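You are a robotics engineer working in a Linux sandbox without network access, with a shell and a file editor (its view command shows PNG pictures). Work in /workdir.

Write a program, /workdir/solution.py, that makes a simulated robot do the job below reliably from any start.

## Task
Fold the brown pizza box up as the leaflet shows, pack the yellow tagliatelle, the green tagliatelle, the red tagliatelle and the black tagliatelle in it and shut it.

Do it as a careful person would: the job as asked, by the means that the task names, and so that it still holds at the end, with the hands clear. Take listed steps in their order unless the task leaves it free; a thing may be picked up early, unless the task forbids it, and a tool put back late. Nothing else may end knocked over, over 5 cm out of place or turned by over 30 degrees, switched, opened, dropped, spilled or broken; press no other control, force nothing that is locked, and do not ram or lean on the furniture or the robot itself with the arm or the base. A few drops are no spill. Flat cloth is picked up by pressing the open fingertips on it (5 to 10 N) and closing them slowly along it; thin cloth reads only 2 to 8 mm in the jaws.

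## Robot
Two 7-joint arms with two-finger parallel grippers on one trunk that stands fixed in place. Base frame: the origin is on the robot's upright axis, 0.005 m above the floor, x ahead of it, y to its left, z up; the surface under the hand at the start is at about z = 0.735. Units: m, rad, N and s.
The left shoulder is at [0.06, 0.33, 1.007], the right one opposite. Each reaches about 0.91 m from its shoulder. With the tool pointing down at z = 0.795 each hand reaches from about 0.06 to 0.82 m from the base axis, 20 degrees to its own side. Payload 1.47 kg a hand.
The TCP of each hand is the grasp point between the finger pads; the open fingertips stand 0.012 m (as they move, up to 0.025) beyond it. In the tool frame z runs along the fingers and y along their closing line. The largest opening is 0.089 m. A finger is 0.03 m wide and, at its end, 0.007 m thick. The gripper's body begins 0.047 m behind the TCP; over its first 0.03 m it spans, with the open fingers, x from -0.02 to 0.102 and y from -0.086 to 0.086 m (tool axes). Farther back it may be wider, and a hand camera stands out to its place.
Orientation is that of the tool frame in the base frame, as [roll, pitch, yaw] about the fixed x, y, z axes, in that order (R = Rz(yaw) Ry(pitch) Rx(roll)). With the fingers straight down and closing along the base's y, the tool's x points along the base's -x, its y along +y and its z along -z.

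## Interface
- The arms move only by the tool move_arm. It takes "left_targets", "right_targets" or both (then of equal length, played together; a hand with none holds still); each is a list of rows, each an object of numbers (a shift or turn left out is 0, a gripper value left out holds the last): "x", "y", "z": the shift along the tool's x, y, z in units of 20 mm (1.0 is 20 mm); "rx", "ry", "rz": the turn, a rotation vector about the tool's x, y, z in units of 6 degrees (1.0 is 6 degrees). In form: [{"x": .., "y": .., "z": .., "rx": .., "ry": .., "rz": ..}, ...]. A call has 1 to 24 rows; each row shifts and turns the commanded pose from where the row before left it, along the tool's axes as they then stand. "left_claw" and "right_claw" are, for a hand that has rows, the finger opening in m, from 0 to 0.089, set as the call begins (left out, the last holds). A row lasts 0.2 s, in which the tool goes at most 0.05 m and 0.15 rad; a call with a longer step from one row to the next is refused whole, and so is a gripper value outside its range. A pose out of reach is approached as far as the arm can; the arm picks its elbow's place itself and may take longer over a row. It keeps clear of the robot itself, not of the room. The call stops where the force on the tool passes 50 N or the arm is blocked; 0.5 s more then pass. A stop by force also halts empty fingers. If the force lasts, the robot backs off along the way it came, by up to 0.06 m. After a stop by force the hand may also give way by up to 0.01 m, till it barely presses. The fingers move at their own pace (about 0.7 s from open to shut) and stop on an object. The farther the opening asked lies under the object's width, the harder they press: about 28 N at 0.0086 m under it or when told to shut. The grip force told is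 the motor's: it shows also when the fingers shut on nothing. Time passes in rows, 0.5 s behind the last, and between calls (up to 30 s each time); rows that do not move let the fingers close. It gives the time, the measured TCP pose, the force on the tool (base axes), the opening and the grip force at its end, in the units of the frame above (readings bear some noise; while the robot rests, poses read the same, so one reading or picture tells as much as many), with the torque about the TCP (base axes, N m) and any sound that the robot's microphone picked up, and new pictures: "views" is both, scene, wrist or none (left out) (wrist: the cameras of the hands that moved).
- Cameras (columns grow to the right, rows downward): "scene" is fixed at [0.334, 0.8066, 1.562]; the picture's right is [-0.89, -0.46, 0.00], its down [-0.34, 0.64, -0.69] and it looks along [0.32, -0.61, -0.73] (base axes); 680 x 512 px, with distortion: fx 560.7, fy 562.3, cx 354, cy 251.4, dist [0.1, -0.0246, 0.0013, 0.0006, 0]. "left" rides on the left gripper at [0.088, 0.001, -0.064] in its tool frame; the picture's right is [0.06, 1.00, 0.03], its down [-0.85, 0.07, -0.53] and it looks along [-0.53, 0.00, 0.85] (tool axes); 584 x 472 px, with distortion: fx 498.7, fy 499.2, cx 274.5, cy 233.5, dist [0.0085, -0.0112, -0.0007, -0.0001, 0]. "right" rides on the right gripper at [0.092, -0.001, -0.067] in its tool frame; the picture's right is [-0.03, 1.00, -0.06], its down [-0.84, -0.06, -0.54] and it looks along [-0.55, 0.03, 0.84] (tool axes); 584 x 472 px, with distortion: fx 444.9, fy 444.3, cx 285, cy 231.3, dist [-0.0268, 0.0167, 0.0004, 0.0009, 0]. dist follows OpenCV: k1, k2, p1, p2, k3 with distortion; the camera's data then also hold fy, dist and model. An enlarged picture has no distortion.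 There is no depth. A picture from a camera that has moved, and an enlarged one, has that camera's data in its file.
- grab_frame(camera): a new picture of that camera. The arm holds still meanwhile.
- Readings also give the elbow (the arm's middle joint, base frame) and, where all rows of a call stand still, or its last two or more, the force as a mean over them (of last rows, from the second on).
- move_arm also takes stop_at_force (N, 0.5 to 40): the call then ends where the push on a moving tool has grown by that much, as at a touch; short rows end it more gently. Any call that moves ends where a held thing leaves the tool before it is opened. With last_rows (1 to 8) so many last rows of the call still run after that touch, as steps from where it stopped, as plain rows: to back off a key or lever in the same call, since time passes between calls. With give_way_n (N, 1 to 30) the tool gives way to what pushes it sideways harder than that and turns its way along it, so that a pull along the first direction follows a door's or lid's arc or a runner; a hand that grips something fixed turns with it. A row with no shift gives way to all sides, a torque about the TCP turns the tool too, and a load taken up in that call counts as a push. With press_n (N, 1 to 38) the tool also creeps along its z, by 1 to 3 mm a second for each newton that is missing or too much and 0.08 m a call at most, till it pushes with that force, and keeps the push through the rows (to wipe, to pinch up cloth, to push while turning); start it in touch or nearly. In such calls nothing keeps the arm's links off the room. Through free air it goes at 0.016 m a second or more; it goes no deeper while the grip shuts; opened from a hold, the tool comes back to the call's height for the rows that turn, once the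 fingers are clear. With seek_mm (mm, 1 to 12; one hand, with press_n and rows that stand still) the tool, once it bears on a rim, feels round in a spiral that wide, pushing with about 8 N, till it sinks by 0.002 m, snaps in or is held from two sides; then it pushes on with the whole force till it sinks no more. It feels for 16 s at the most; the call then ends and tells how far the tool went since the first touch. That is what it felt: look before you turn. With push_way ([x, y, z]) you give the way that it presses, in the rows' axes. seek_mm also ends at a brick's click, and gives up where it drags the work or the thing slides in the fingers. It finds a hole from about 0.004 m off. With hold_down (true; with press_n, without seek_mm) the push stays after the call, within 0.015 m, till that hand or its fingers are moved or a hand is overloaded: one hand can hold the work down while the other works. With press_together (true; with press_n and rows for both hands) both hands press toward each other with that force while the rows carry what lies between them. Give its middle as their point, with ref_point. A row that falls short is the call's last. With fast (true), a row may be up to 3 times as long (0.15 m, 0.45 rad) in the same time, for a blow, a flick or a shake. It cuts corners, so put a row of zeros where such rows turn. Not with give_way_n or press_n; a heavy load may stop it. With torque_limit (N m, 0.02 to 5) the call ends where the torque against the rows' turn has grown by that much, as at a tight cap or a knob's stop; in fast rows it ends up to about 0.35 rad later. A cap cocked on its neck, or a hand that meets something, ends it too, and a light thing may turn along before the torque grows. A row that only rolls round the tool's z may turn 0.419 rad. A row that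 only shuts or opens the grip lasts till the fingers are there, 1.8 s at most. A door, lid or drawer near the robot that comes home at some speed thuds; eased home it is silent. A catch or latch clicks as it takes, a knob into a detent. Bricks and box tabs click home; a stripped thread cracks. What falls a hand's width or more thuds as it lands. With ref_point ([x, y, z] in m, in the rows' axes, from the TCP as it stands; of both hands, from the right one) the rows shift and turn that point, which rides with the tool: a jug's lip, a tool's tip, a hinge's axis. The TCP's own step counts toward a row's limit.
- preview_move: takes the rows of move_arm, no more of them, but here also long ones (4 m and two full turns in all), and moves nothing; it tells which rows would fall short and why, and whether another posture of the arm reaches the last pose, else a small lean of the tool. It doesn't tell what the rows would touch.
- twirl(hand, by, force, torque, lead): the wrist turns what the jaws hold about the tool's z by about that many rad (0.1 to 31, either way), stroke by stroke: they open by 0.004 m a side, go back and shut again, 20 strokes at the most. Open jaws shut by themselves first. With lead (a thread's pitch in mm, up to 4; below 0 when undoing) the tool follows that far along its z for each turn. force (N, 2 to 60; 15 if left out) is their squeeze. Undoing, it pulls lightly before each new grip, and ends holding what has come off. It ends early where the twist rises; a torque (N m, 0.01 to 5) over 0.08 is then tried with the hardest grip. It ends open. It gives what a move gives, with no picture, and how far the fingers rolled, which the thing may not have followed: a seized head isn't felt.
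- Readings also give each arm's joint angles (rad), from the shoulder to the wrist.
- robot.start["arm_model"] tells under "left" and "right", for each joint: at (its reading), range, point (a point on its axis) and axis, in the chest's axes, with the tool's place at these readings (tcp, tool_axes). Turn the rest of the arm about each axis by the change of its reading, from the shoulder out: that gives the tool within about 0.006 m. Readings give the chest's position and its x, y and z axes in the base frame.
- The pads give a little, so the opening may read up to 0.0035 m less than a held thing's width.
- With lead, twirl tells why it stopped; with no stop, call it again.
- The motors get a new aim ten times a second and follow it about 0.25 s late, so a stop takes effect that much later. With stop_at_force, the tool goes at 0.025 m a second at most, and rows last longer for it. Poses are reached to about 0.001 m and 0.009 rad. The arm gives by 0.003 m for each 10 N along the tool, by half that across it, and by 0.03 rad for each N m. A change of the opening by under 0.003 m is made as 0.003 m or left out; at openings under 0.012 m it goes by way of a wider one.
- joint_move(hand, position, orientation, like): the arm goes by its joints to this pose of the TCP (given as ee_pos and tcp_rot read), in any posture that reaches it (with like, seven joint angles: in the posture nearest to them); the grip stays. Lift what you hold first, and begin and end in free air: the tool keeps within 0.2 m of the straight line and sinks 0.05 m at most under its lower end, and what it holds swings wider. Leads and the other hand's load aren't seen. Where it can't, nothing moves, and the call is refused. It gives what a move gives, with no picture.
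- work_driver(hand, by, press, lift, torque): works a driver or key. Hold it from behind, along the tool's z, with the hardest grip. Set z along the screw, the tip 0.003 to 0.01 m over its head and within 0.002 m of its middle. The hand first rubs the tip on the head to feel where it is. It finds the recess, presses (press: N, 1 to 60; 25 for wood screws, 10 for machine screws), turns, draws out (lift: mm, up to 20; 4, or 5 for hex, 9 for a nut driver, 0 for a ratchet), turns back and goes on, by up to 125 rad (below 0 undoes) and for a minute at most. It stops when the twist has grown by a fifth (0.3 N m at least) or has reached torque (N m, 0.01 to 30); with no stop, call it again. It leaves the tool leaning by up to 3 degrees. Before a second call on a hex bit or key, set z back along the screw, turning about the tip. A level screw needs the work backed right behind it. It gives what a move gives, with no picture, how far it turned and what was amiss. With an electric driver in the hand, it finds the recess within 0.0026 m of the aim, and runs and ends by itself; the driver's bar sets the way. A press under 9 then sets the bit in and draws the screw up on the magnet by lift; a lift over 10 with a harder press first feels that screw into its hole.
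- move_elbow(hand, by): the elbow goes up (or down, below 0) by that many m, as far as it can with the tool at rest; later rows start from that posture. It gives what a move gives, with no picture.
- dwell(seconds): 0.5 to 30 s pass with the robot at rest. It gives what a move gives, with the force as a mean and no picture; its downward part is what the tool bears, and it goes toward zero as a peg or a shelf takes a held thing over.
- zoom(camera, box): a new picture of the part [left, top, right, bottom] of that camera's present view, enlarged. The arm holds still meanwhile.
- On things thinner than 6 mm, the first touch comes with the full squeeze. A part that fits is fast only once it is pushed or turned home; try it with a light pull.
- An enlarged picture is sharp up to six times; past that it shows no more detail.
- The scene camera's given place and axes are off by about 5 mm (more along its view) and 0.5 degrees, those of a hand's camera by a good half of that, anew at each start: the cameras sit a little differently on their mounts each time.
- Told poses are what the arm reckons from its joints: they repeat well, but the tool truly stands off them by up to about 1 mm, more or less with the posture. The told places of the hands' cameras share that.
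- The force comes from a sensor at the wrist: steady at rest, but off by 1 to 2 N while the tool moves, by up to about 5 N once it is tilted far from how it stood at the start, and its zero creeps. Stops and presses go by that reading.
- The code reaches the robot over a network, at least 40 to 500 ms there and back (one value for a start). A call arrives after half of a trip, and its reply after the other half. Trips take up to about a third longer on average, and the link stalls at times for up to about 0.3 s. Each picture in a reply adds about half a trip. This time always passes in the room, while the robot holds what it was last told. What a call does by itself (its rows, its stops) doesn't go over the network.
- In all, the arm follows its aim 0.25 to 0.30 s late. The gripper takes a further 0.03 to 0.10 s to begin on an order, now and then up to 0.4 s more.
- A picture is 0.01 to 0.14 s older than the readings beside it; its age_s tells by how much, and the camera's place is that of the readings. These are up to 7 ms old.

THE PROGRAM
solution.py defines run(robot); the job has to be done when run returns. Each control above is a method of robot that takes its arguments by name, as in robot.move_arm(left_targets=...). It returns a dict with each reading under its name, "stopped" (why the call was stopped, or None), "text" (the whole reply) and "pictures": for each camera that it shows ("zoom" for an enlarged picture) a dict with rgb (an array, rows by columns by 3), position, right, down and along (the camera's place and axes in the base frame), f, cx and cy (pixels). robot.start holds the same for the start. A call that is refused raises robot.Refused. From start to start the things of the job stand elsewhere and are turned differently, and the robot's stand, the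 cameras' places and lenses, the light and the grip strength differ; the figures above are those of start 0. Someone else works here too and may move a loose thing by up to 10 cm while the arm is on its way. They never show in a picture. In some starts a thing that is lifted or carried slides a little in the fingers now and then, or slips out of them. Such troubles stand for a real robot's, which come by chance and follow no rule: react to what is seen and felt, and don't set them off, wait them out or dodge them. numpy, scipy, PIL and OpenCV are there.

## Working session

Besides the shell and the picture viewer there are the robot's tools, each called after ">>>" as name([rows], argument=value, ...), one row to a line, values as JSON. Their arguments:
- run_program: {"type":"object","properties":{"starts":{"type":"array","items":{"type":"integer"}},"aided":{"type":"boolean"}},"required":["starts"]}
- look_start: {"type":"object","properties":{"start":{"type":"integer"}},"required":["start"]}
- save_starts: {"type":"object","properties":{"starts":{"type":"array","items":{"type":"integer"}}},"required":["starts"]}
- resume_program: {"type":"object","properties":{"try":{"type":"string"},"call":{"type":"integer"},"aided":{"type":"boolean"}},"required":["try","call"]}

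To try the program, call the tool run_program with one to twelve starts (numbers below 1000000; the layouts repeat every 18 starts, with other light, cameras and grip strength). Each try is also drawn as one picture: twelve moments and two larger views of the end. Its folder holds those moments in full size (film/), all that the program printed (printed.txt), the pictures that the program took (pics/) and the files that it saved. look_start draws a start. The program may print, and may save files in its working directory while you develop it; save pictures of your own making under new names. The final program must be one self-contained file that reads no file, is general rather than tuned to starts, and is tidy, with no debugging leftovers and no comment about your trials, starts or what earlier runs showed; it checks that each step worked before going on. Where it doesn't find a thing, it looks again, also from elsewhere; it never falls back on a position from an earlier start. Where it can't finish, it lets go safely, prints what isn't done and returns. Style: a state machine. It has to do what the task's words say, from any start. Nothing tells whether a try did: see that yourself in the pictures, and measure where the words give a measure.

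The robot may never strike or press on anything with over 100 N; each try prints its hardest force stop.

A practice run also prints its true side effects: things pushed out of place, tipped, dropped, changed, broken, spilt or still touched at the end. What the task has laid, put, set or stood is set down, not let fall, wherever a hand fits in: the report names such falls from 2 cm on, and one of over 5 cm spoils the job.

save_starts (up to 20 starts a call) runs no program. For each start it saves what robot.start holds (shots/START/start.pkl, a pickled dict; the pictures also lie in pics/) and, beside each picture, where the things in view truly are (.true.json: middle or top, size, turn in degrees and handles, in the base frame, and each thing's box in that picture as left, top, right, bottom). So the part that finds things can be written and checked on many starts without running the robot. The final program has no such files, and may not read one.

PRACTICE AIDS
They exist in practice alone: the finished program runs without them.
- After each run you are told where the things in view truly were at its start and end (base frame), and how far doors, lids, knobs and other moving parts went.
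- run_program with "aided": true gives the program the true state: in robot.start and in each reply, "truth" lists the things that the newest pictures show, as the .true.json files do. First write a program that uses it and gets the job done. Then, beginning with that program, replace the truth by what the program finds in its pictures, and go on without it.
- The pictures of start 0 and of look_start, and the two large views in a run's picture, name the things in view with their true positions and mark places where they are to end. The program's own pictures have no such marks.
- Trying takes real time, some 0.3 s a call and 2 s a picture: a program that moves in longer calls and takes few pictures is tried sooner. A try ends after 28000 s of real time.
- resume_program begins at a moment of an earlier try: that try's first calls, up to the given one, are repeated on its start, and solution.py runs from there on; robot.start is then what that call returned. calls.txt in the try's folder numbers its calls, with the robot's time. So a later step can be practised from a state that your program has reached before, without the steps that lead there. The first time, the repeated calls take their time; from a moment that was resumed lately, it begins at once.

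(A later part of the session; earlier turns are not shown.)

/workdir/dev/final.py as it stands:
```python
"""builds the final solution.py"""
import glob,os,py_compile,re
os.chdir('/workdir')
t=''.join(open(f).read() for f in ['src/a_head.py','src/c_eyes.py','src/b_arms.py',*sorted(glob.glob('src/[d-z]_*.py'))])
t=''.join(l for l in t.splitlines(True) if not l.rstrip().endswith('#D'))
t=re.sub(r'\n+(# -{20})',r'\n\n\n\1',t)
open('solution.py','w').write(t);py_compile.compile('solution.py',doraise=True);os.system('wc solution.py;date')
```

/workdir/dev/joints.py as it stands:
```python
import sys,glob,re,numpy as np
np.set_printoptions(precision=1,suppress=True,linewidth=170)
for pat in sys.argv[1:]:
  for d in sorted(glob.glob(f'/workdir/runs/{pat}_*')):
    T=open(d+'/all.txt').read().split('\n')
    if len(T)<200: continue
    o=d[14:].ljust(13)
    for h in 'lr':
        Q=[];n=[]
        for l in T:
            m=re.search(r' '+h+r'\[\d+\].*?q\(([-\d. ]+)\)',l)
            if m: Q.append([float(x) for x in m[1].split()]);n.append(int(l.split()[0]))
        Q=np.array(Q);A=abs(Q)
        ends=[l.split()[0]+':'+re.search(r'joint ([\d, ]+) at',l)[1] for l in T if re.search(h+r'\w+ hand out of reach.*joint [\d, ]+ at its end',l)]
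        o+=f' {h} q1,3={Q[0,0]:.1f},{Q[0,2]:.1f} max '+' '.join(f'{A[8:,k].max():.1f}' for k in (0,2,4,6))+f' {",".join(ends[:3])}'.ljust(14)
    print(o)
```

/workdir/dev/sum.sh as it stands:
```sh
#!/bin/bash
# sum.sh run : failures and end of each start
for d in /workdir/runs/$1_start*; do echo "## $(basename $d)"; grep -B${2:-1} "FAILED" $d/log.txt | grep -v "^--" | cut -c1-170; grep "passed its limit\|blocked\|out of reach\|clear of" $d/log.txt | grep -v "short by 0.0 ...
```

>>> run_program(starts=[205,208,139,130,104,123], aided=true)

```text
start 205: the program ran to its end; ended at 703 s after 322 calls; force stops 0; side effects: none; picture: runs/069_start205/film.png
truly, at the start (base frame, m): brown pizza box middle [0.502, 0.117, 0.736], turned 21.0 degrees; tagliatelle middle [0.445, -0.412, 0.747], turned 85.0 degrees; brown pizza box inside top [0.501, 0.119, 0.737], turned 21.0 degrees; tagliatelle middle [0.543, -0.268, 0.747], turned 114.0 degrees; tagliatelle middle [0.523, -0.202, 0.747], turned -39.0 degrees; tagliatelle middle [0.42, -0.135, 0.747], turned 63.0 degrees; black salt vial middle [0.587, -0.449, 0.789], turned 49.0 degrees; red salt vial middle [0.484, -0.547, 0.789], turned 156.0 degrees; brown pizza box left side middle [0.401, 0.078, 0.736], turned to -0.0 degrees (shut 90.0, open 0.0); brown pizza box left front ear middle [0.441, -0.027, 0.736], turned to -0.0 degrees (shut 90.0, open 0.0); brown pizza box front wall middle [0.542, 0.011, 0.736], turned to -0.0 degrees (shut 90.0, open 0.0); brown pizza box left back ear middle [0.361, 0.183, 0.736], turned to 0.0 degrees (shut 90.0, open 0.0); brown pizza box wall top middle [0.553, -0.017, 0.736], turned to -0.0 degrees (shut 90.0, open 0.0); brown pizza box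 inner wall middle [0.563, -0.044, 0.736], turned to -0.0 degrees (shut 90.0, open 0.0); brown pizza box back wall middle [0.461, 0.223, 0.736], turned to -0.0 degrees (shut 90.0, open 0.0); brown pizza box right side middle [0.603, 0.156, 0.736], turned to -0.0 degrees (shut 90.0, open 0.0)
truly, at the end (base frame, m): brown pizza box middle [0.449, 0.058, 0.736], turned -5.0 degrees; brown pizza box wall top middle [0.442, -0.025, 0.789], turned to 86.3 degrees (shut 90.0, open 0.0); brown pizza box front wall middle [0.441, -0.028, 0.763], turned to 89.5 degrees (shut 90.0, open 0.0); brown pizza box inner wall middle [0.442, -0.021, 0.763], turned to 92.9 degrees (shut 90.0, open 0.0); brown pizza box lid flap middle [0.442, -0.017, 0.767], turned to 88.1 degrees (shut 90.0, open 0.0); brown pizza box lid middle [0.449, 0.065, 0.789], turned to 91.7 degrees (shut 90.0, open 0.0); brown pizza box left lid wing middle [0.373, 0.068, 0.768], turned to 91.3 degrees (shut 90.0, open 0.0); brown pizza box right lid wing middle [0.524, 0.055, 0.768], turned to 93.7 degrees (shut 90.0, open 0.0); brown pizza box left side middle [0.367, 0.066, 0.763], turned to 89.3 degrees (shut 90.0, open 0.0); brown pizza box right side middle [0.53, 0.051, 0.763], turned to 89.3 degrees (shut 90.0, open 0.0); brown pizza box back wall middle [0.456, 0.146, 0.763], turned to 88.3 degrees (shut 90.0, open 0.0); brown pizza box left back ear middle [0.404, 0.146, 0.763], turned to 89.5 degrees (shut 90.0, open 0.0); black salt vial middle [0.587, -0.449, 0.789], turned 49.0 degrees; red salt vial middle [0.484, -0.547, 0.789], turned 156.0 degrees
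truly, parts that move: brown pizza box left side turns from 90 (shut) to 0 (open) degrees: -0 at the start, -0 to 159.9 on the way, 89.3 at the end; brown pizza box left front ear turns from 90 (shut) to 0 (open) degrees: -0 at the start, -72.2 to 159.5 on the way, 89.6 at the end; brown pizza box front wall turns from 90 (shut) to 0 (open) degrees: -0 at the start, -0.1 to 91.3 on the way, 89.5 at the end; brown pizza box left back ear turns from 90 (shut) to 0 (open) degrees: 0 at the start, -72.1 to 167.5 on the way, 89.5 at the end; brown pizza box wall top turns from 90 (shut) to 0 (open) degrees: -0 at the start, -0.1 to 86.6 on the way, 86.3 at the end; brown pizza box inner wall turns from 90 (shut) to 0 (open) degrees: -0 at the start, -0.9 to 123.1 on the way, 92.9 at the end; brown pizza box back wall turns from 90 (shut) to 0 (open) degrees: -0 at the start, -0 to 90.5 on the way, 88.3 at the end; brown pizza box right side turns from 90 (shut) to 0 (open) degrees: -0 at the start, -0 to 161 on the way, 89.3 at the end

start 208: the program ran to its end; ended at 696 s after 331 calls; force stops 0; side effects: none; picture: runs/069_start208/film.png
truly, at the start (base frame, m): brown pizza box middle [0.612, 0.286, 0.732], turned -24.0 degrees; tagliatelle middle [0.633, -0.011, 0.744], turned -7.0 degrees; brown pizza box inside top [0.613, 0.288, 0.733], turned -24.0 degrees; tagliatelle middle [0.677, -0.101, 0.744], turned -140.0 degrees; tagliatelle middle [0.563, -0.183, 0.744], turned 172.0 degrees; tagliatelle middle [0.533, -0.071, 0.744], turned -153.0 degrees; brown pizza box left front ear middle [0.469, 0.226, 0.732], turned to -0.0 degrees (shut 90.0, open 0.0); carousel sleeve middle [0.662, -0.618, 0.761], turned -62.0 degrees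; brown pizza box left side middle [0.513, 0.329, 0.732], turned to -0.0 degrees (shut 90.0, open 0.0); brown pizza box front wall middle [0.567, 0.182, 0.732], turned to -0.0 degrees (shut 90.0, open 0.0); brown pizza box wall top middle [0.555, 0.155, 0.732], turned to -0.0 degrees (shut 90.0, open 0.0); brown pizza box inner wall middle [0.544, 0.128, 0.732], turned to -0.0 degrees (shut 90.0, open 0.0); brown pizza box left back ear middle [0.558, 0.432, 0.732], turned to 0.0 degrees (shut 90.0, open 0.0); brown pizza box right front ear middle [0.667, 0.14, 0.732], turned to -0.0 degrees (shut 90.0, open 0.0); brown pizza box back wall middle [0.658, 0.39, 0.732], turned to -0.0 degrees (shut 90.0, open 0.0); brown pizza box right side middle [0.712, 0.243, 0.732], turned to -0.0 degrees (shut 90.0, open 0.0)
truly, at the end (base frame, m): brown pizza box middle [0.566, 0.112, 0.732], turned 3.0 degrees; brown pizza box wall top middle [0.57, 0.029, 0.785], turned to 84.2 degrees (shut 90.0, open 0.0); brown pizza box front wall middle [0.57, 0.025, 0.759], turned to 89.5 degrees (shut 90.0, open 0.0); brown pizza box inner wall middle [0.569, 0.032, 0.76], turned to 95.0 degrees (shut 90.0, open 0.0); brown pizza box lid flap middle [0.569, 0.037, 0.761], turned to 87.6 degrees (shut 90.0, open 0.0); brown pizza box right front ear middle [0.622, 0.031, 0.759], turned to 89.6 degrees (shut 90.0, open 0.0); brown pizza box left front ear middle [0.517, 0.026, 0.759], turned to 89.6 degrees (shut 90.0, open 0.0); brown pizza box lid middle [0.565, 0.118, 0.784], turned to 92.3 degrees (shut 90.0, open 0.0); brown pizza box right lid wing middle [0.642, 0.119, 0.763], turned to 92.1 degrees (shut 90.0, open 0.0); brown pizza box left lid wing middle [0.489, 0.112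, 0.763], turned to 91.5 degrees (shut 90.0, open 0.0); brown pizza box right side middle [0.647, 0.116, 0.759], turned to 89.3 degrees (shut 90.0, open 0.0); brown pizza box left side middle [0.484, 0.108, 0.759], turned to 89.3 degrees (shut 90.0, open 0.0); brown pizza box back wall middle [0.562, 0.199, 0.759], turned to 88.4 degrees (shut 90.0, open 0.0); brown pizza box left back ear middle [0.509, 0.193, 0.759], turned to 89.5 degrees (shut 90.0, open 0.0); pink salt rock middle [0.934, -0.029, 0.785], turned 128.0 degrees
truly, parts that move: brown pizza box left front ear turns from 90 (shut) to 0 (open) degrees: -0 at the start, -68.4 to 161.4 on the way, 89.6 at the end; brown pizza box left side turns from 90 (shut) to 0 (open) degrees: -0 at the start, -0.2 to 159.3 on the way, 89.3 at the end; brown pizza box front wall turns from 90 (shut) to 0 (open) degrees: -0 at the start, -0.1 to 91.4 on the way, 89.5 at the end; brown pizza box wall top turns from 90 (shut) to 0 (open) degrees: -0 at the start, -0.1 to 87.5 on the way, 84.2 at the end; brown pizza box inner wall turns from 90 (shut) to 0 (open) degrees: -0 at the start, -1.2 to 123.3 on the way, 95 at the end; brown pizza box left back ear turns from 90 (shut) to 0 (open) degrees: 0 at the start, -68.3 to 165.5 on the way, 89.5 at the end; brown pizza box right front ear turns from 90 (shut) to 0 (open) degrees: -0 at the start, -65.9 to 160.4 on the way, 89.6 at the end; brown pizza box back wall turns from 90 (shut) to 0 (open) degrees: -0 at the start, -0 to 90.5 on the way, 88.4 at the end
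Could not fold up the far side: a side slipped off the finger.

start 139: the program ran to its end; ended at 770 s after 326 calls; force stops 0; side effects: none; picture: runs/069_start139/film.png
truly, at the start (base frame, m): brown pizza box middle [0.556, 0.3, 0.743], turned 1.0 degrees; tagliatelle middle [0.55, -0.086, 0.754], turned -94.0 degrees; brown pizza box inside top [0.556, 0.301, 0.744], turned 1.0 degrees; tagliatelle middle [0.575, 0.04, 0.754], turned 179.0 degrees; tagliatelle middle [0.45, 0.061, 0.754], turned 115.0 degrees; tagliatelle middle [0.671, -0.084, 0.754], turned -147.0 degrees; brown pizza box left side middle [0.448, 0.298, 0.743], turned to -0.0 degrees (shut 90.0, open 0.0); brown pizza box left back ear middle [0.446, 0.41, 0.743], turned to 0.0 degrees (shut 90.0, open 0.0); brown pizza box back wall middle [0.554, 0.413, 0.743], turned to -0.0 degrees (shut 90.0, open 0.0); brown pizza box left front ear middle [0.45, 0.185, 0.743], turned to -0.0 degrees (shut 90.0, open 0.0); brown pizza box front wall middle [0.558, 0.186, 0.743], turned to -0.0 degrees (shut 90.0, open 0.0); brown pizza box left lid wing middle [0.454, 0.522, 0.743], turned to 0.0 degrees (shut 90.0, open 0.0); brown pizza box wall top middle [0.559, 0.157, 0.743], turned to -0.0 degrees (shut 90.0, open 0.0); brown pizza box right side middle [0.664, 0.302, 0.743], turned to -0.0 degrees (shut 90.0, open 0.0); brown pizza box lid middle [0.551, 0.521, 0.743], turned to 0.0 degrees (shut 90.0, open 0.0); brown pizza box inner wall middle [0.559, 0.127, 0.743], turned to -0.0 degrees (shut 90.0, open 0.0)
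truly, at the end (base frame, m): brown pizza box middle [0.512, 0.188, 0.743], turned 3.0 degrees; brown pizza box wall top middle [0.515, 0.105, 0.796], turned to 86.9 degrees (shut 90.0, open 0.0); brown pizza box front wall middle [0.515, 0.102, 0.77], turned to 89.5 degrees (shut 90.0, open 0.0); brown pizza box inner wall middle [0.515, 0.109, 0.77], turned to 92.3 degrees (shut 90.0, open 0.0); brown pizza box lid flap middle [0.515, 0.113, 0.772], turned to 86.6 degrees (shut 90.0, open 0.0); brown pizza box lid middle [0.511, 0.195, 0.795], turned to 93.2 degrees (shut 90.0, open 0.0); brown pizza box left lid wing middle [0.435, 0.189, 0.774], turned to 92.0 degrees (shut 90.0, open 0.0); brown pizza box left side middle [0.43, 0.185, 0.77], turned to 89.4 degrees (shut 90.0, open 0.0); brown pizza box right lid wing middle [0.588, 0.196, 0.774], turned to 92.2 degrees (shut 90.0, open 0.0); brown pizza box right side middle [0.593, 0.192, 0.77], turned to 89.4 degrees (shut 90.0, open 0.0); brown pizza box left back ear middle [0.455, 0.269, 0.77], turned to 89.5 degrees (shut 90.0, open 0.0); brown pizza box back wall middle [0.508, 0.276, 0.77], turned to 87.7 degrees (shut 90.0, open 0.0)
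truly, parts that move: brown pizza box left side turns from 90 (shut) to 0 (open) degrees: -0 at the start, -0 to 162.2 on the way, 89.4 at the end; brown pizza box left back ear turns from 90 (shut) to 0 (open) degrees: 0 at the start, -78.8 to 172 on the way, 89.5 at the end; brown pizza box back wall turns from 90 (shut) to 0 (open) degrees: -0 at the start, -0 to 90.5 on the way, 87.7 at the end; brown pizza box left front ear turns from 90 (shut) to 0 (open) degrees: -0 at the start, -78.8 to 161.5 on the way, 89.6 at the end; brown pizza box front wall turns from 90 (shut) to 0 (open) degrees: -0 at the start, -0.2 to 90.6 on the way, 89.5 at the end; brown pizza box left lid wing turns from 90 (shut) to 0 (open) degrees: 0 at the start, 0 to 172 on the way, 92 at the end; brown pizza box wall top turns from 90 (shut) to 0 (open) degrees: -0 at the start, -0.5 to 89.3 on the way, 86.9 at the end; brown pizza box right side turns from 90 (shut) to 0 (open) degrees: -0 at the start, -0 to 161.7 on the way, 89.4 at the end

start 130: the program ran to its end; ended at 752 s after 321 calls; force stops 0; side effects: none; picture: runs/069_start130/film.png
truly, at the start (base frame, m): brown pizza box middle [0.61, 0.265, 0.74], turned 29.0 degrees; tagliatelle middle [0.6, -0.186, 0.752], turned 76.0 degrees; brown pizza box inside top [0.609, 0.266, 0.742], turned 29.0 degrees; tagliatelle middle [0.681, -0.094, 0.752], turned -146.0 degrees; tagliatelle middle [0.57, 0.007, 0.752], turned 27.0 degrees; tagliatelle middle [0.799, -0.108, 0.752], turned -153.0 degrees; brown pizza box left back ear middle [0.461, 0.311, 0.74], turned to 0.0 degrees (shut 90.0, open 0.0); brown pizza box left side middle [0.515, 0.213, 0.74], turned to 0.0 degrees (shut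 90.0, open 0.0); brown pizza box back wall middle [0.555, 0.364, 0.74], turned to -0.0 degrees (shut 90.0, open 0.0); brown pizza box left lid wing middle [0.416, 0.415, 0.74], turned to 0.0 degrees (shut 90.0, open 0.0); brown pizza box lid middle [0.503, 0.459, 0.74], turned to -0.0 degrees (shut 90.0, open 0.0); brown pizza box left front ear middle [0.569, 0.114, 0.74], turned to -0.0 degrees (shut 90.0, open 0.0); carousel sleeve middle [0.745, -0.719, 0.774], turned -110.0 degrees; brown pizza box front wall middle [0.664, 0.166, 0.74], turned to -0.0 degrees (shut 90.0, open 0.0); brown pizza box right back ear middle [0.65, 0.416, 0.74], turned to 0.0 degrees (shut 90.0, open 0.0); brown pizza box right side middle [0.704, 0.317, 0.74], turned to -0.0 degrees (shut 90.0, open 0.0)
truly, at the end (base frame, m): brown pizza box middle [0.582, 0.152, 0.74], turned 7.0 degrees; brown pizza box wall top middle [0.592, 0.069, 0.793], turned to 93.6 degrees (shut 90.0, open 0.0); brown pizza box front wall middle [0.593, 0.066, 0.767], turned to 89.5 degrees (shut 90.0, open 0.0); brown pizza box inner wall middle [0.592, 0.073, 0.767], turned to 85.6 degrees (shut 90.0, open 0.0); brown pizza box lid flap middle [0.591, 0.077, 0.769], turned to 86.6 degrees (shut 90.0, open 0.0); brown pizza box left front ear middle [0.541, 0.062, 0.767], turned to 89.6 degrees (shut 90.0, open 0.0); brown pizza box lid middle [0.581, 0.159, 0.792], turned to 93.1 degrees (shut 90.0, open 0.0); yellow salt vial middle [0.68, -0.29, 0.794], turned -80.0 degrees; brown pizza box right lid wing middle [0.657, 0.165, 0.771], turned to 92.1 degrees (shut 90.0, open 0.0); brown pizza box right side middle [0.663, 0.162, 0.767], turned to 89.7 degrees (shut 90.0, open 0.0); brown pizza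 box left lid wing middle [0.506, 0.146, 0.771], turned to 92.3 degrees (shut 90.0, open 0.0); brown pizza box left side middle [0.501, 0.141, 0.767], turned to 89.7 degrees (shut 90.0, open 0.0); red salt vial middle [0.821, -0.24, 0.794], turned 137.0 degrees; brown pizza box right back ear middle [0.623, 0.241, 0.767], turned to 89.5 degrees (shut 90.0, open 0.0); brown pizza box back wall middle [0.57, 0.239, 0.767], turned to 87.7 degrees (shut 90.0, open 0.0); brown pizza box left back ear middle [0.519, 0.228, 0.767], turned to 89.5 degrees (shut 90.0, open 0.0)
truly, parts that move: brown pizza box left back ear turns from 90 (shut) to 0 (open) degrees: 0 at the start, -78.9 to 165.6 on the way, 89.5 at the end; brown pizza box left side turns from 90 (shut) to 0 (open) degrees: 0 at the start, -0.1 to 162.1 on the way, 89.7 at the end; brown pizza box back wall turns from 90 (shut) to 0 (open) degrees: -0 at the start, -0 to 90.5 on the way, 87.7 at the end; brown pizza box left lid wing turns from 90 (shut) to 0 (open) degrees: 0 at the start, 0 to 172 on the way, 92.3 at the end; brown pizza box lid turns from 90 (shut) to 0 (open) degrees: -0 at the start, -2.7 to 93.1 on the way, 93.1 at the end; brown pizza box left front ear turns from 90 (shut) to 0 (open) degrees: -0 at the start, -78.9 to 163.6 on the way, 89.6 at the end; brown pizza box front wall turns from 90 (shut) to 0 (open) degrees: -0 at the start, -0 to 90.6 on the way, 89.5 at the end; brown pizza box right back ear turns from 90 (shut) to 0 (open) degrees: 0 at the start, -78.9 to 168.6 on the way, 89.5 at the end

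start 104: the program ran to its end; ended at 636 s after 325 calls; force stops 0; side effects: none; picture: runs/069_start104/film.png
truly, at the start (base frame, m): brown pizza box middle [0.545, 0.279, 0.74], turned 17.0 degrees; tagliatelle middle [0.546, -0.053, 0.752], turned 158.0 degrees; brown pizza box inside top [0.545, 0.281, 0.742], turned 17.0 degrees; tagliatelle middle [0.831, -0.01, 0.752], turned 51.0 degrees; tagliatelle middle [0.653, -0.02, 0.752], turned -158.0 degrees; tagliatelle middle [0.464, -0.07, 0.752], turned -118.0 degrees; brown pizza box back wall middle [0.511, 0.387, 0.74], turned to -0.0 degrees (shut 90.0, open 0.0); brown pizza box left back ear middle [0.409, 0.354, 0.74], turned to 0.0 degrees (shut 90.0, open 0.0); brown pizza box right back ear middle [0.615, 0.419, 0.74], turned to 0.0 degrees (shut 90.0, open 0.0); brown pizza box lid middle [0.479, 0.49, 0.74], turned to 0.0 degrees (shut 90.0, open 0.0); brown pizza box left side middle [0.442, 0.247, 0.74], turned to -0.0 degrees (shut 90.0, open 0.0); brown pizza box right side middle [0.648, 0.311, 0.74], turned to -0.0 degrees (shut 90.0, open 0.0); brown pizza box left lid wing middle [0.385, 0.465, 0.74], turned to 0.0 degrees (shut 90.0, open 0.0); brown pizza box right lid wing middle [0.572, 0.523, 0.74], turned to 0.0 degrees (shut 90.0, open 0.0); brown pizza box front wall middle [0.579, 0.171, 0.74], turned to -0.0 degrees (shut 90.0, open 0.0); brown pizza box lid flap middle [0.449, 0.589, 0.74], turned to 0.0 degrees (shut 90.0, open 0.0)
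truly, at the end (base frame, m): brown pizza box middle [0.486, 0.089, 0.74], turned 1.0 degrees; brown pizza box wall top middle [0.488, 0.006, 0.793], turned to 88.8 degrees (shut 90.0, open 0.0); brown pizza box front wall middle [0.488, 0.002, 0.767], turned to 89.5 degrees (shut 90.0, open 0.0); brown pizza box inner wall middle [0.488, 0.009, 0.767], turned to 90.4 degrees (shut 90.0, open 0.0); brown pizza box lid flap middle [0.487, 0.014, 0.769], turned to 86.8 degrees (shut 90.0, open 0.0); brown pizza box lid middle [0.486, 0.096, 0.792], turned to 92.9 degrees (shut 90.0, open 0.0); chilli oil bottle middle [0.748, -0.181, 0.839], turned 60.0 degrees; brown pizza box left lid wing middle [0.409, 0.091, 0.772], turned to 90.4 degrees (shut 90.0, open 0.0); brown pizza box right lid wing middle [0.562, 0.095, 0.772], turned to 91.9 degrees (shut 90.0, open 0.0); brown pizza box left side middle [0.404, 0.087, 0.767], turned to 89.4 degrees (shut 90.0, open 0.0); brown pizza box right side middle [0.568, 0.091, 0.767], turned to 89.4 degrees (shut 90.0, open 0.0); brown pizza box back wall middle [0.484, 0.177, 0.767], turned to 87.7 degrees (shut 90.0, open 0.0); brown pizza box left back ear middle [0.431, 0.171, 0.767], turned to 89.5 degrees (shut 90.0, open 0.0)
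truly, parts that move: brown pizza box back wall turns from 90 (shut) to 0 (open) degrees: -0 at the start, -0 to 90.5 on the way, 87.7 at the end; brown pizza box left back ear turns from 90 (shut) to 0 (open) degrees: 0 at the start, -78.1 to 167.7 on the way, 89.5 at the end; brown pizza box right back ear turns from 90 (shut) to 0 (open) degrees: 0 at the start, -77.7 to 168.1 on the way, 89.5 at the end; brown pizza box lid turns from 90 (shut) to 0 (open) degrees: 0 at the start, -2.2 to 92.9 on the way, 92.9 at the end; brown pizza box left side turns from 90 (shut) to 0 (open) degrees: -0 at the start, -0 to 161.4 on the way, 89.4 at the end; brown pizza box right side turns from 90 (shut) to 0 (open) degrees: -0 at the start, -0 to 161.3 on the way, 89.4 at the end; brown pizza box left lid wing turns from 90 (shut) to 0 (open) degrees: 0 at the start, 0 to 172 on the way, 90.4 at the end; brown pizza box right lid wing turns from 90 (shut) to 0 (open) degrees: 0 at the start, 0 to 172 on the way, 91.9 at the end

start 123: the program ran to its end; ended at 663 s after 326 calls; force stops 0; side effects: none; picture: runs/069_start123/film.png
truly, at the start (base frame, m): brown pizza box middle [0.525, 0.303, 0.739], turned 6.0 degrees; tagliatelle middle [0.514, -0.179, 0.751], turned 105.0 degrees; brown pizza box inside top [0.525, 0.305, 0.74], turned 6.0 degrees; tagliatelle middle [0.712, -0.034, 0.751], turned 175.0 degrees; tagliatelle middle [0.561, -0.047, 0.751], turned -130.0 degrees; tagliatelle middle [0.445, -0.035, 0.751], turned -174.0 degrees; brown pizza box left side middle [0.418, 0.291, 0.739], turned to -0.0 degrees (shut 90.0, open 0.0); yellow salt vial middle [0.69, -0.13, 0.792], turned 119.0 degrees; brown pizza box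 left back ear middle [0.406, 0.403, 0.739], turned to 0.0 degrees (shut 90.0, open 0.0); brown pizza box left front ear middle [0.43, 0.179, 0.739], turned to -0.0 degrees (shut 90.0, open 0.0); brown pizza box back wall middle [0.513, 0.415, 0.739], turned to -0.0 degrees (shut 90.0, open 0.0); brown pizza box front wall middle [0.538, 0.19, 0.739], turned to -0.0 degrees (shut 90.0, open 0.0); brown pizza box inner wall middle [0.544, 0.131, 0.739], turned to -0.0 degrees (shut 90.0, open 0.0); brown pizza box wall top middle [0.541, 0.161, 0.739], turned to -0.0 degrees (shut 90.0, open 0.0); brown pizza box right side middle [0.633, 0.315, 0.739], turned to -0.0 degrees (shut 90.0, open 0.0); chilli oil bottle middle [0.728, -0.222, 0.838], turned -25.0 degrees
truly, at the end (base frame, m): brown pizza box middle [0.458, 0.126, 0.739], turned 3.0 degrees; brown pizza box wall top middle [0.462, 0.043, 0.792], turned to 85.6 degrees (shut 90.0, open 0.0); brown pizza box front wall middle [0.463, 0.039, 0.766], turned to 89.5 degrees (shut 90.0, open 0.0); brown pizza box inner wall middle [0.462, 0.047, 0.766], turned to 93.6 degrees (shut 90.0, open 0.0); brown pizza box lid flap middle [0.462, 0.05, 0.768], turned to 89.6 degrees (shut 90.0, open 0.0); yellow salt vial middle [0.69, -0.13, 0.792], turned 119.0 degrees; brown pizza box lid middle [0.458, 0.131, 0.791], turned to 90.6 degrees (shut 90.0, open 0.0); brown pizza box right lid wing middle [0.534, 0.132, 0.77], turned to 91.7 degrees (shut 90.0, open 0.0); brown pizza box left lid wing middle [0.381, 0.124, 0.77], turned to 89.2 degrees (shut 90.0, open 0.0); brown pizza box left side middle [0.376, 0.122, 0.766], turned to 89.3 degrees (shut 90.0, open 0.0); brown pizza box right side middle [0.54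, 0.131, 0.766], turned to 89.3 degrees (shut 90.0, open 0.0); chilli oil bottle middle [0.728, -0.222, 0.838], turned -25.0 degrees; brown pizza box back wall middle [0.453, 0.213, 0.766], turned to 90.0 degrees (shut 90.0, open 0.0); brown pizza box left back ear middle [0.401, 0.207, 0.766], turned to 89.6 degrees (shut 90.0, open 0.0)
truly, parts that move: brown pizza box left side turns from 90 (shut) to 0 (open) degrees: -0 at the start, -0 to 161.4 on the way, 89.3 at the end; brown pizza box left back ear turns from 90 (shut) to 0 (open) degrees: 0 at the start, -77.9 to 165.8 on the way, 89.6 at the end; brown pizza box left front ear turns from 90 (shut) to 0 (open) degrees: -0 at the start, -77.9 to 161.8 on the way, 89.6 at the end; brown pizza box back wall turns from 90 (shut) to 0 (open) degrees: -0 at the start, -0.1 to 90.5 on the way, 90 at the end; brown pizza box front wall turns from 90 (shut) to 0 (open) degrees: -0 at the start, -0.2 to 91.4 on the way, 89.5 at the end; brown pizza box inner wall turns from 90 (shut) to 0 (open) degrees: -0 at the start, -0 to 123.2 on the way, 93.6 at the end; brown pizza box wall top turns from 90 (shut) to 0 (open) degrees: -0 at the start, -0.1 to 86.3 on the way, 85.6 at the end; brown pizza box right side turns from 90 (shut) to 0 (open) degrees: -0 at the start, -0 to 161.2 on the way, 89.3 at the end
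```

```bash
cd /workdir; dev/sum.sh 069; grep -h "^ready" runs/069_*/log.txt; python3 dev/joints.py 069; tail -qn1 runs/069_*/log.txt
```

```text
## 069_start104
END done real682 box(486 89 740)1 F=90 I=90 LFe=90
## 069_start123
END done real725 box(458 126 739)3 F=90 I=94 LFe=9
## 069_start130
END done real780 box(582 152 740)7 F=90 I=86 LFe=9
## 069_start139
END done real791 box(512 188 743)3 F=90 I=92 LFe=9
## 069_start205
END done real748 box(449 58 736)-5 F=90 I=93 LFe=9
## 069_start208
40 t82 off l(174.2 -59.6 25.2) F(-0.3 0.0 0.0) 
FAILED a side slipped off the finger
END done real761 box(566 112 732)3 F=90 I=95 LFe=9
ready (442 237 1090) (0.5 -0.1 -0.3 1.8 0.0 1.7 -2.8)
ready (442 -190 1090) (0.4 -0.1 -0.1 1.7 0.1 1.7 -2.8)
ready (442 237 1090) (0.4 -0.1 -0.2 1.8 0.0 1.7 -2.8)
ready (441 -190 1090) (0.3 -0.1 -0.0 1.7 0.1 1.7 -2.8)
ready (442 237 1089) (0.5 -0.1 -0.3 1.8 0.0 1.7 -2.8)
ready (442 -190 1090) (0.3 -0.1 0.0 1.7 0.1 1.7 -2.8)
ready (442 237 1090) (0.5 -0.1 -0.2 1.8 0.0 1.7 -2.8)
ready (442 -190 1090) (0.4 -0.1 -0.1 1.7 0.0 1.7 -2.8)
ready (443 238 1090) (0.4 -0.1 -0.2 1.8 0.0 1.7 -2.8)
ready (442 -190 1090) (0.3 -0.1 0.0 1.7 0.1 1.7 -2.8)
ready (442 236 1090) (0.5 -0.1 -0.2 1.8 0.0 1.7 -2.8)
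ready (442 -189 1090) (0.4 -0.1 -0.0 1.7 0.1 1.7 -2.8)
069_start104  l q1,3=-1.7,1.3 max 2.5 2.7 0.9 3.0               r q1,3=0.7,-0.2 max 1.6 1.6 0.8 2.7              
069_start123  l q1,3=-1.2,0.9 max 2.5 2.7 0.9 3.0               r q1,3=0.5,0.1 max 1.6 1.6 0.8 2.9              
069_start130  l q1,3=1.3,-0.8 max 2.5 2.6 1.0 3.0               r q1,3=-0.4,-0.3 max 1.3 1.3 0.7 2.8              
069_start139  l q1,3=-1.6,2.2 max 2.6 2.6 1.1 3.1               r q1,3=0.5,0.1 max 1.4 1.3 0.5 2.9              
069_start205  l q1,3=0.6,0.1 max 2.4 2.7 0.9 3.1               r q1,3=-1.1,0.8 max 2.7 2.1 1.5 3.0              
069_start208  l q1,3=1.6,-1.0 max 2.4 2.6 1.0 3.0               r q1,3=-0.4,-0.3 max 1.4 1.3 0.6 2.9              
END done real682 box(486 89 740)1 F=90 I=90 LFe=90 Lw=90 Lid=93 Fl=87 RFe=90 Rw=92 T=89 
END done real725 box(458 126 739)3 F=90 I=94 LFe=90 Lw=89 Lid=91 Fl=90 RFe=90 Rw=92 T=86 
END done real780 box(582 152 740)7 F=90 I=86 LFe=90 Lid=93 Fl=87 RFe=90 Rw=92 Rs=90 T=94 
END done real791 box(512 188 743)3 F=90 I=92 LFe=90 Lw=92 Ls=89 Lid=93 Fl=87 RFe=90 Rw=92 T=87 
END done real748 box(449 58 736)-5 F=90 I=93 LFe=90 Lw=91 Ls=89 Lid=92 Fl=88 RFe=90 Rw=94 T=86 
END done real761 box(566 112 732)3 F=90 I=95 LFe=90 Lw=92 Lid=92 Fl=88 RFe=90 Rw=92 Rs=89 T=84 
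```

View /workdir/runs/069_start205/film.png

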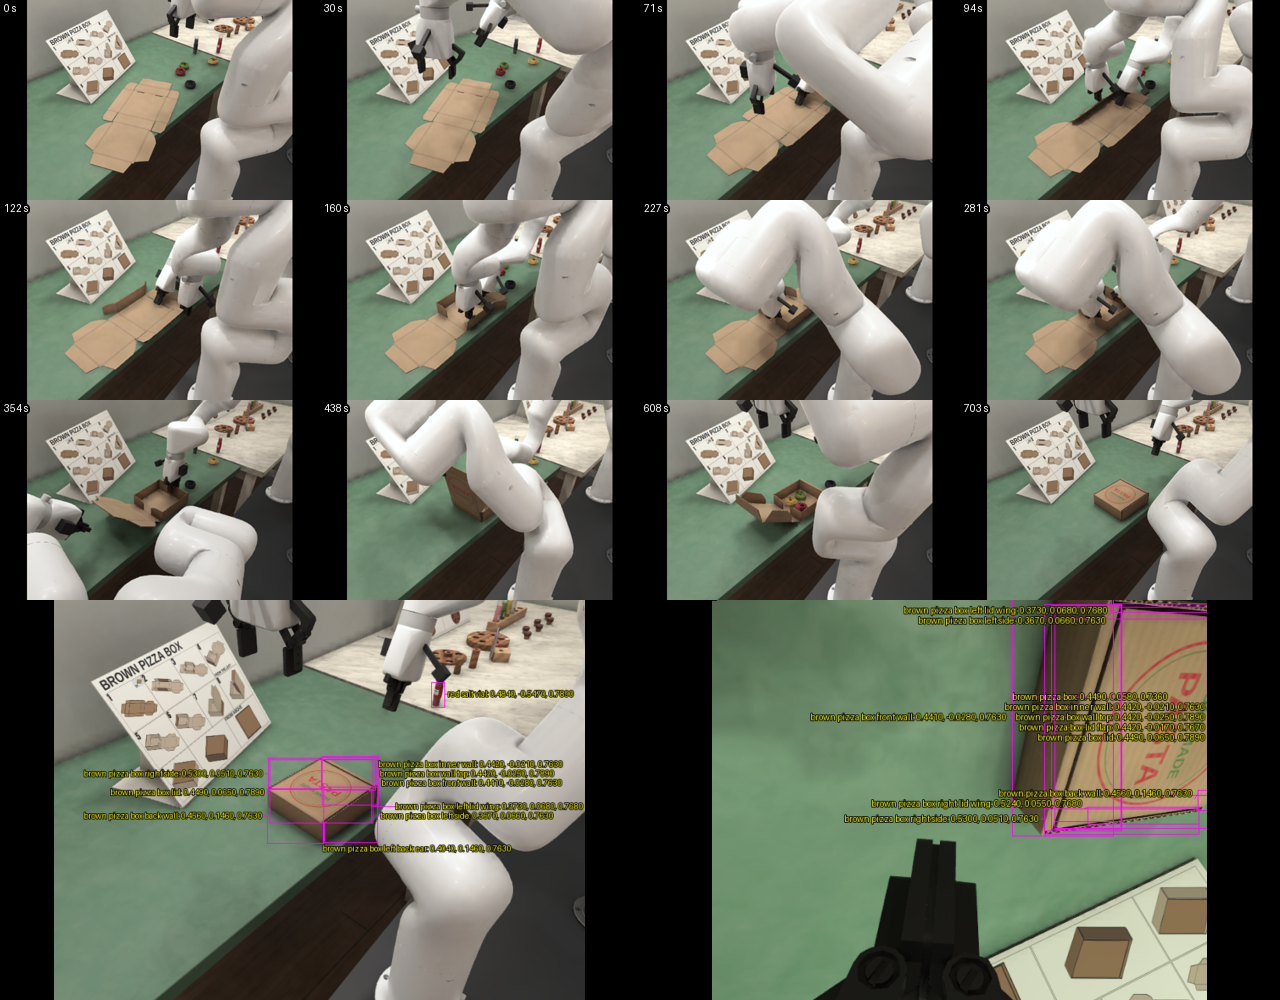

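```bash
cd /workdir
awk '/^== 3 /,/^== 4 /' runs/069_start208/log.txt | cut -c1-130 | head -24; grep -h "^shut length" runs/069_*/log.txt; grep -h "^placed" runs/069_*/log.txt | cut -c1-60 | head -8; cp -r src tmp/src_069; python3 dev/final.py; awk 'length>120{print FILENAME": "FNR": "length}' solution.py
```

```text
== 3 28 fold up the far side
32 t67 hold r(-1.3 -59.9 5.1) F(-0.0 -0.4 36.8) lF(-0 -0 0) err(-0.1 -0.3)-0.3 
34 locate err(0.0 -0.2)-0.2 moved (-0 -0) -0.0 sup35 c0.88
37 t75 table l(157.2 -59.2 0.2) F(-2.9 0.3 4.6) rF(-0 -2 37) 
38 t78 loaded l(148.8 -57.5 4.0) F(20.0 -1.0 -0.9) err(-0.7 -0.5)0.8 Rs=3 
39 t80 pry l(132.7 -60.8 12.1) F(-0.5 -0.8 -1.2) rF(-5 -2 38) err(-1.6 0.2)0.8 
40 t82 off l(174.2 -59.6 25.2) F(-0.3 0.0 0.0) 
FAILED a side slipped off the finger
== 3 41 fold up the far side
43 locate err(0.7 -0.1)0.1 moved (-1 0) 0.7 sup35 c0.87
46 t93 table l(155.9 -60.1 0.3) F(-2.8 0.6 4.5) 
47 t96 loaded l(148.8 -59.1 6.1) F(22.7 -1.2 0.7) Rs=8 
48 t98 pry l(143.9 -58.8 22.3) F(20.5 -0.3 2.0) err(-0.6 -0.6)0.1 Rs=27 
49 t99 pry l(130.0 -59.0 36.9) F(13.1 -0.4 7.3) rF(-8 -4 40) Rs=53 
50 t101 pry l(97.8 -59.5 19.0) F(12.3 0.6 3.8) Rs=91 
51 t103 off l(128.9 -60.7 23.6) F(0.4 -0.4 -0.4) Rs=54 
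53 t109 folded l(65.7 -4.4 34.8) F(5.9 0.4 2.0) Rs=134 
54 t112 crushed l(54.5 -4.1 19.4) F(17.1 -1.6 16.7) RBe=-66 RFe=-66 Rs=159 
56 t116 side l(129.4 28.5 98.1) F(-0.7 -0.3 -0.2) RBe=-34 RFe=-34 Rs=83 
== 4 56 fold up the near side
shut length 195.5 197 [None, None, None, None]
shut length 196.0 197 [None, None, None, None]
shut length 194.0 196 [None, None, None, None]
shut length 197.0 197 [None, None, None, None]
shut length 197.5 197 [None, None, array([ -1.38511327, -34.27184466]), None]
shut length 196.0 197 [None, None, None, None]
placed [31.09174312 33.33944954] true(1.6 -1.3 16.0)
placed [ 21.88832487 -39.71573604] true(1.0 -0.2 16.0)
placed [-33.8125      31.85416667] true(1.5 -0.3 16.0)
placed [-37.06077348 -28.38674033] true(1.3 -0.0 16.0)
placed [31.61048689 31.60299625] true(0.9 0.4 17.1)
placed [ 31.21929825 -34.42982456] true(-0.1 1.2 17.1)
placed [-32.36681223  31.02183406] true(-0.1 1.2 17.1)
placed [-32.07179487 -35.03589744] true(0.2 2.2 17.1)
 1379  8123 68716 solution.py
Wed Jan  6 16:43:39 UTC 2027
```

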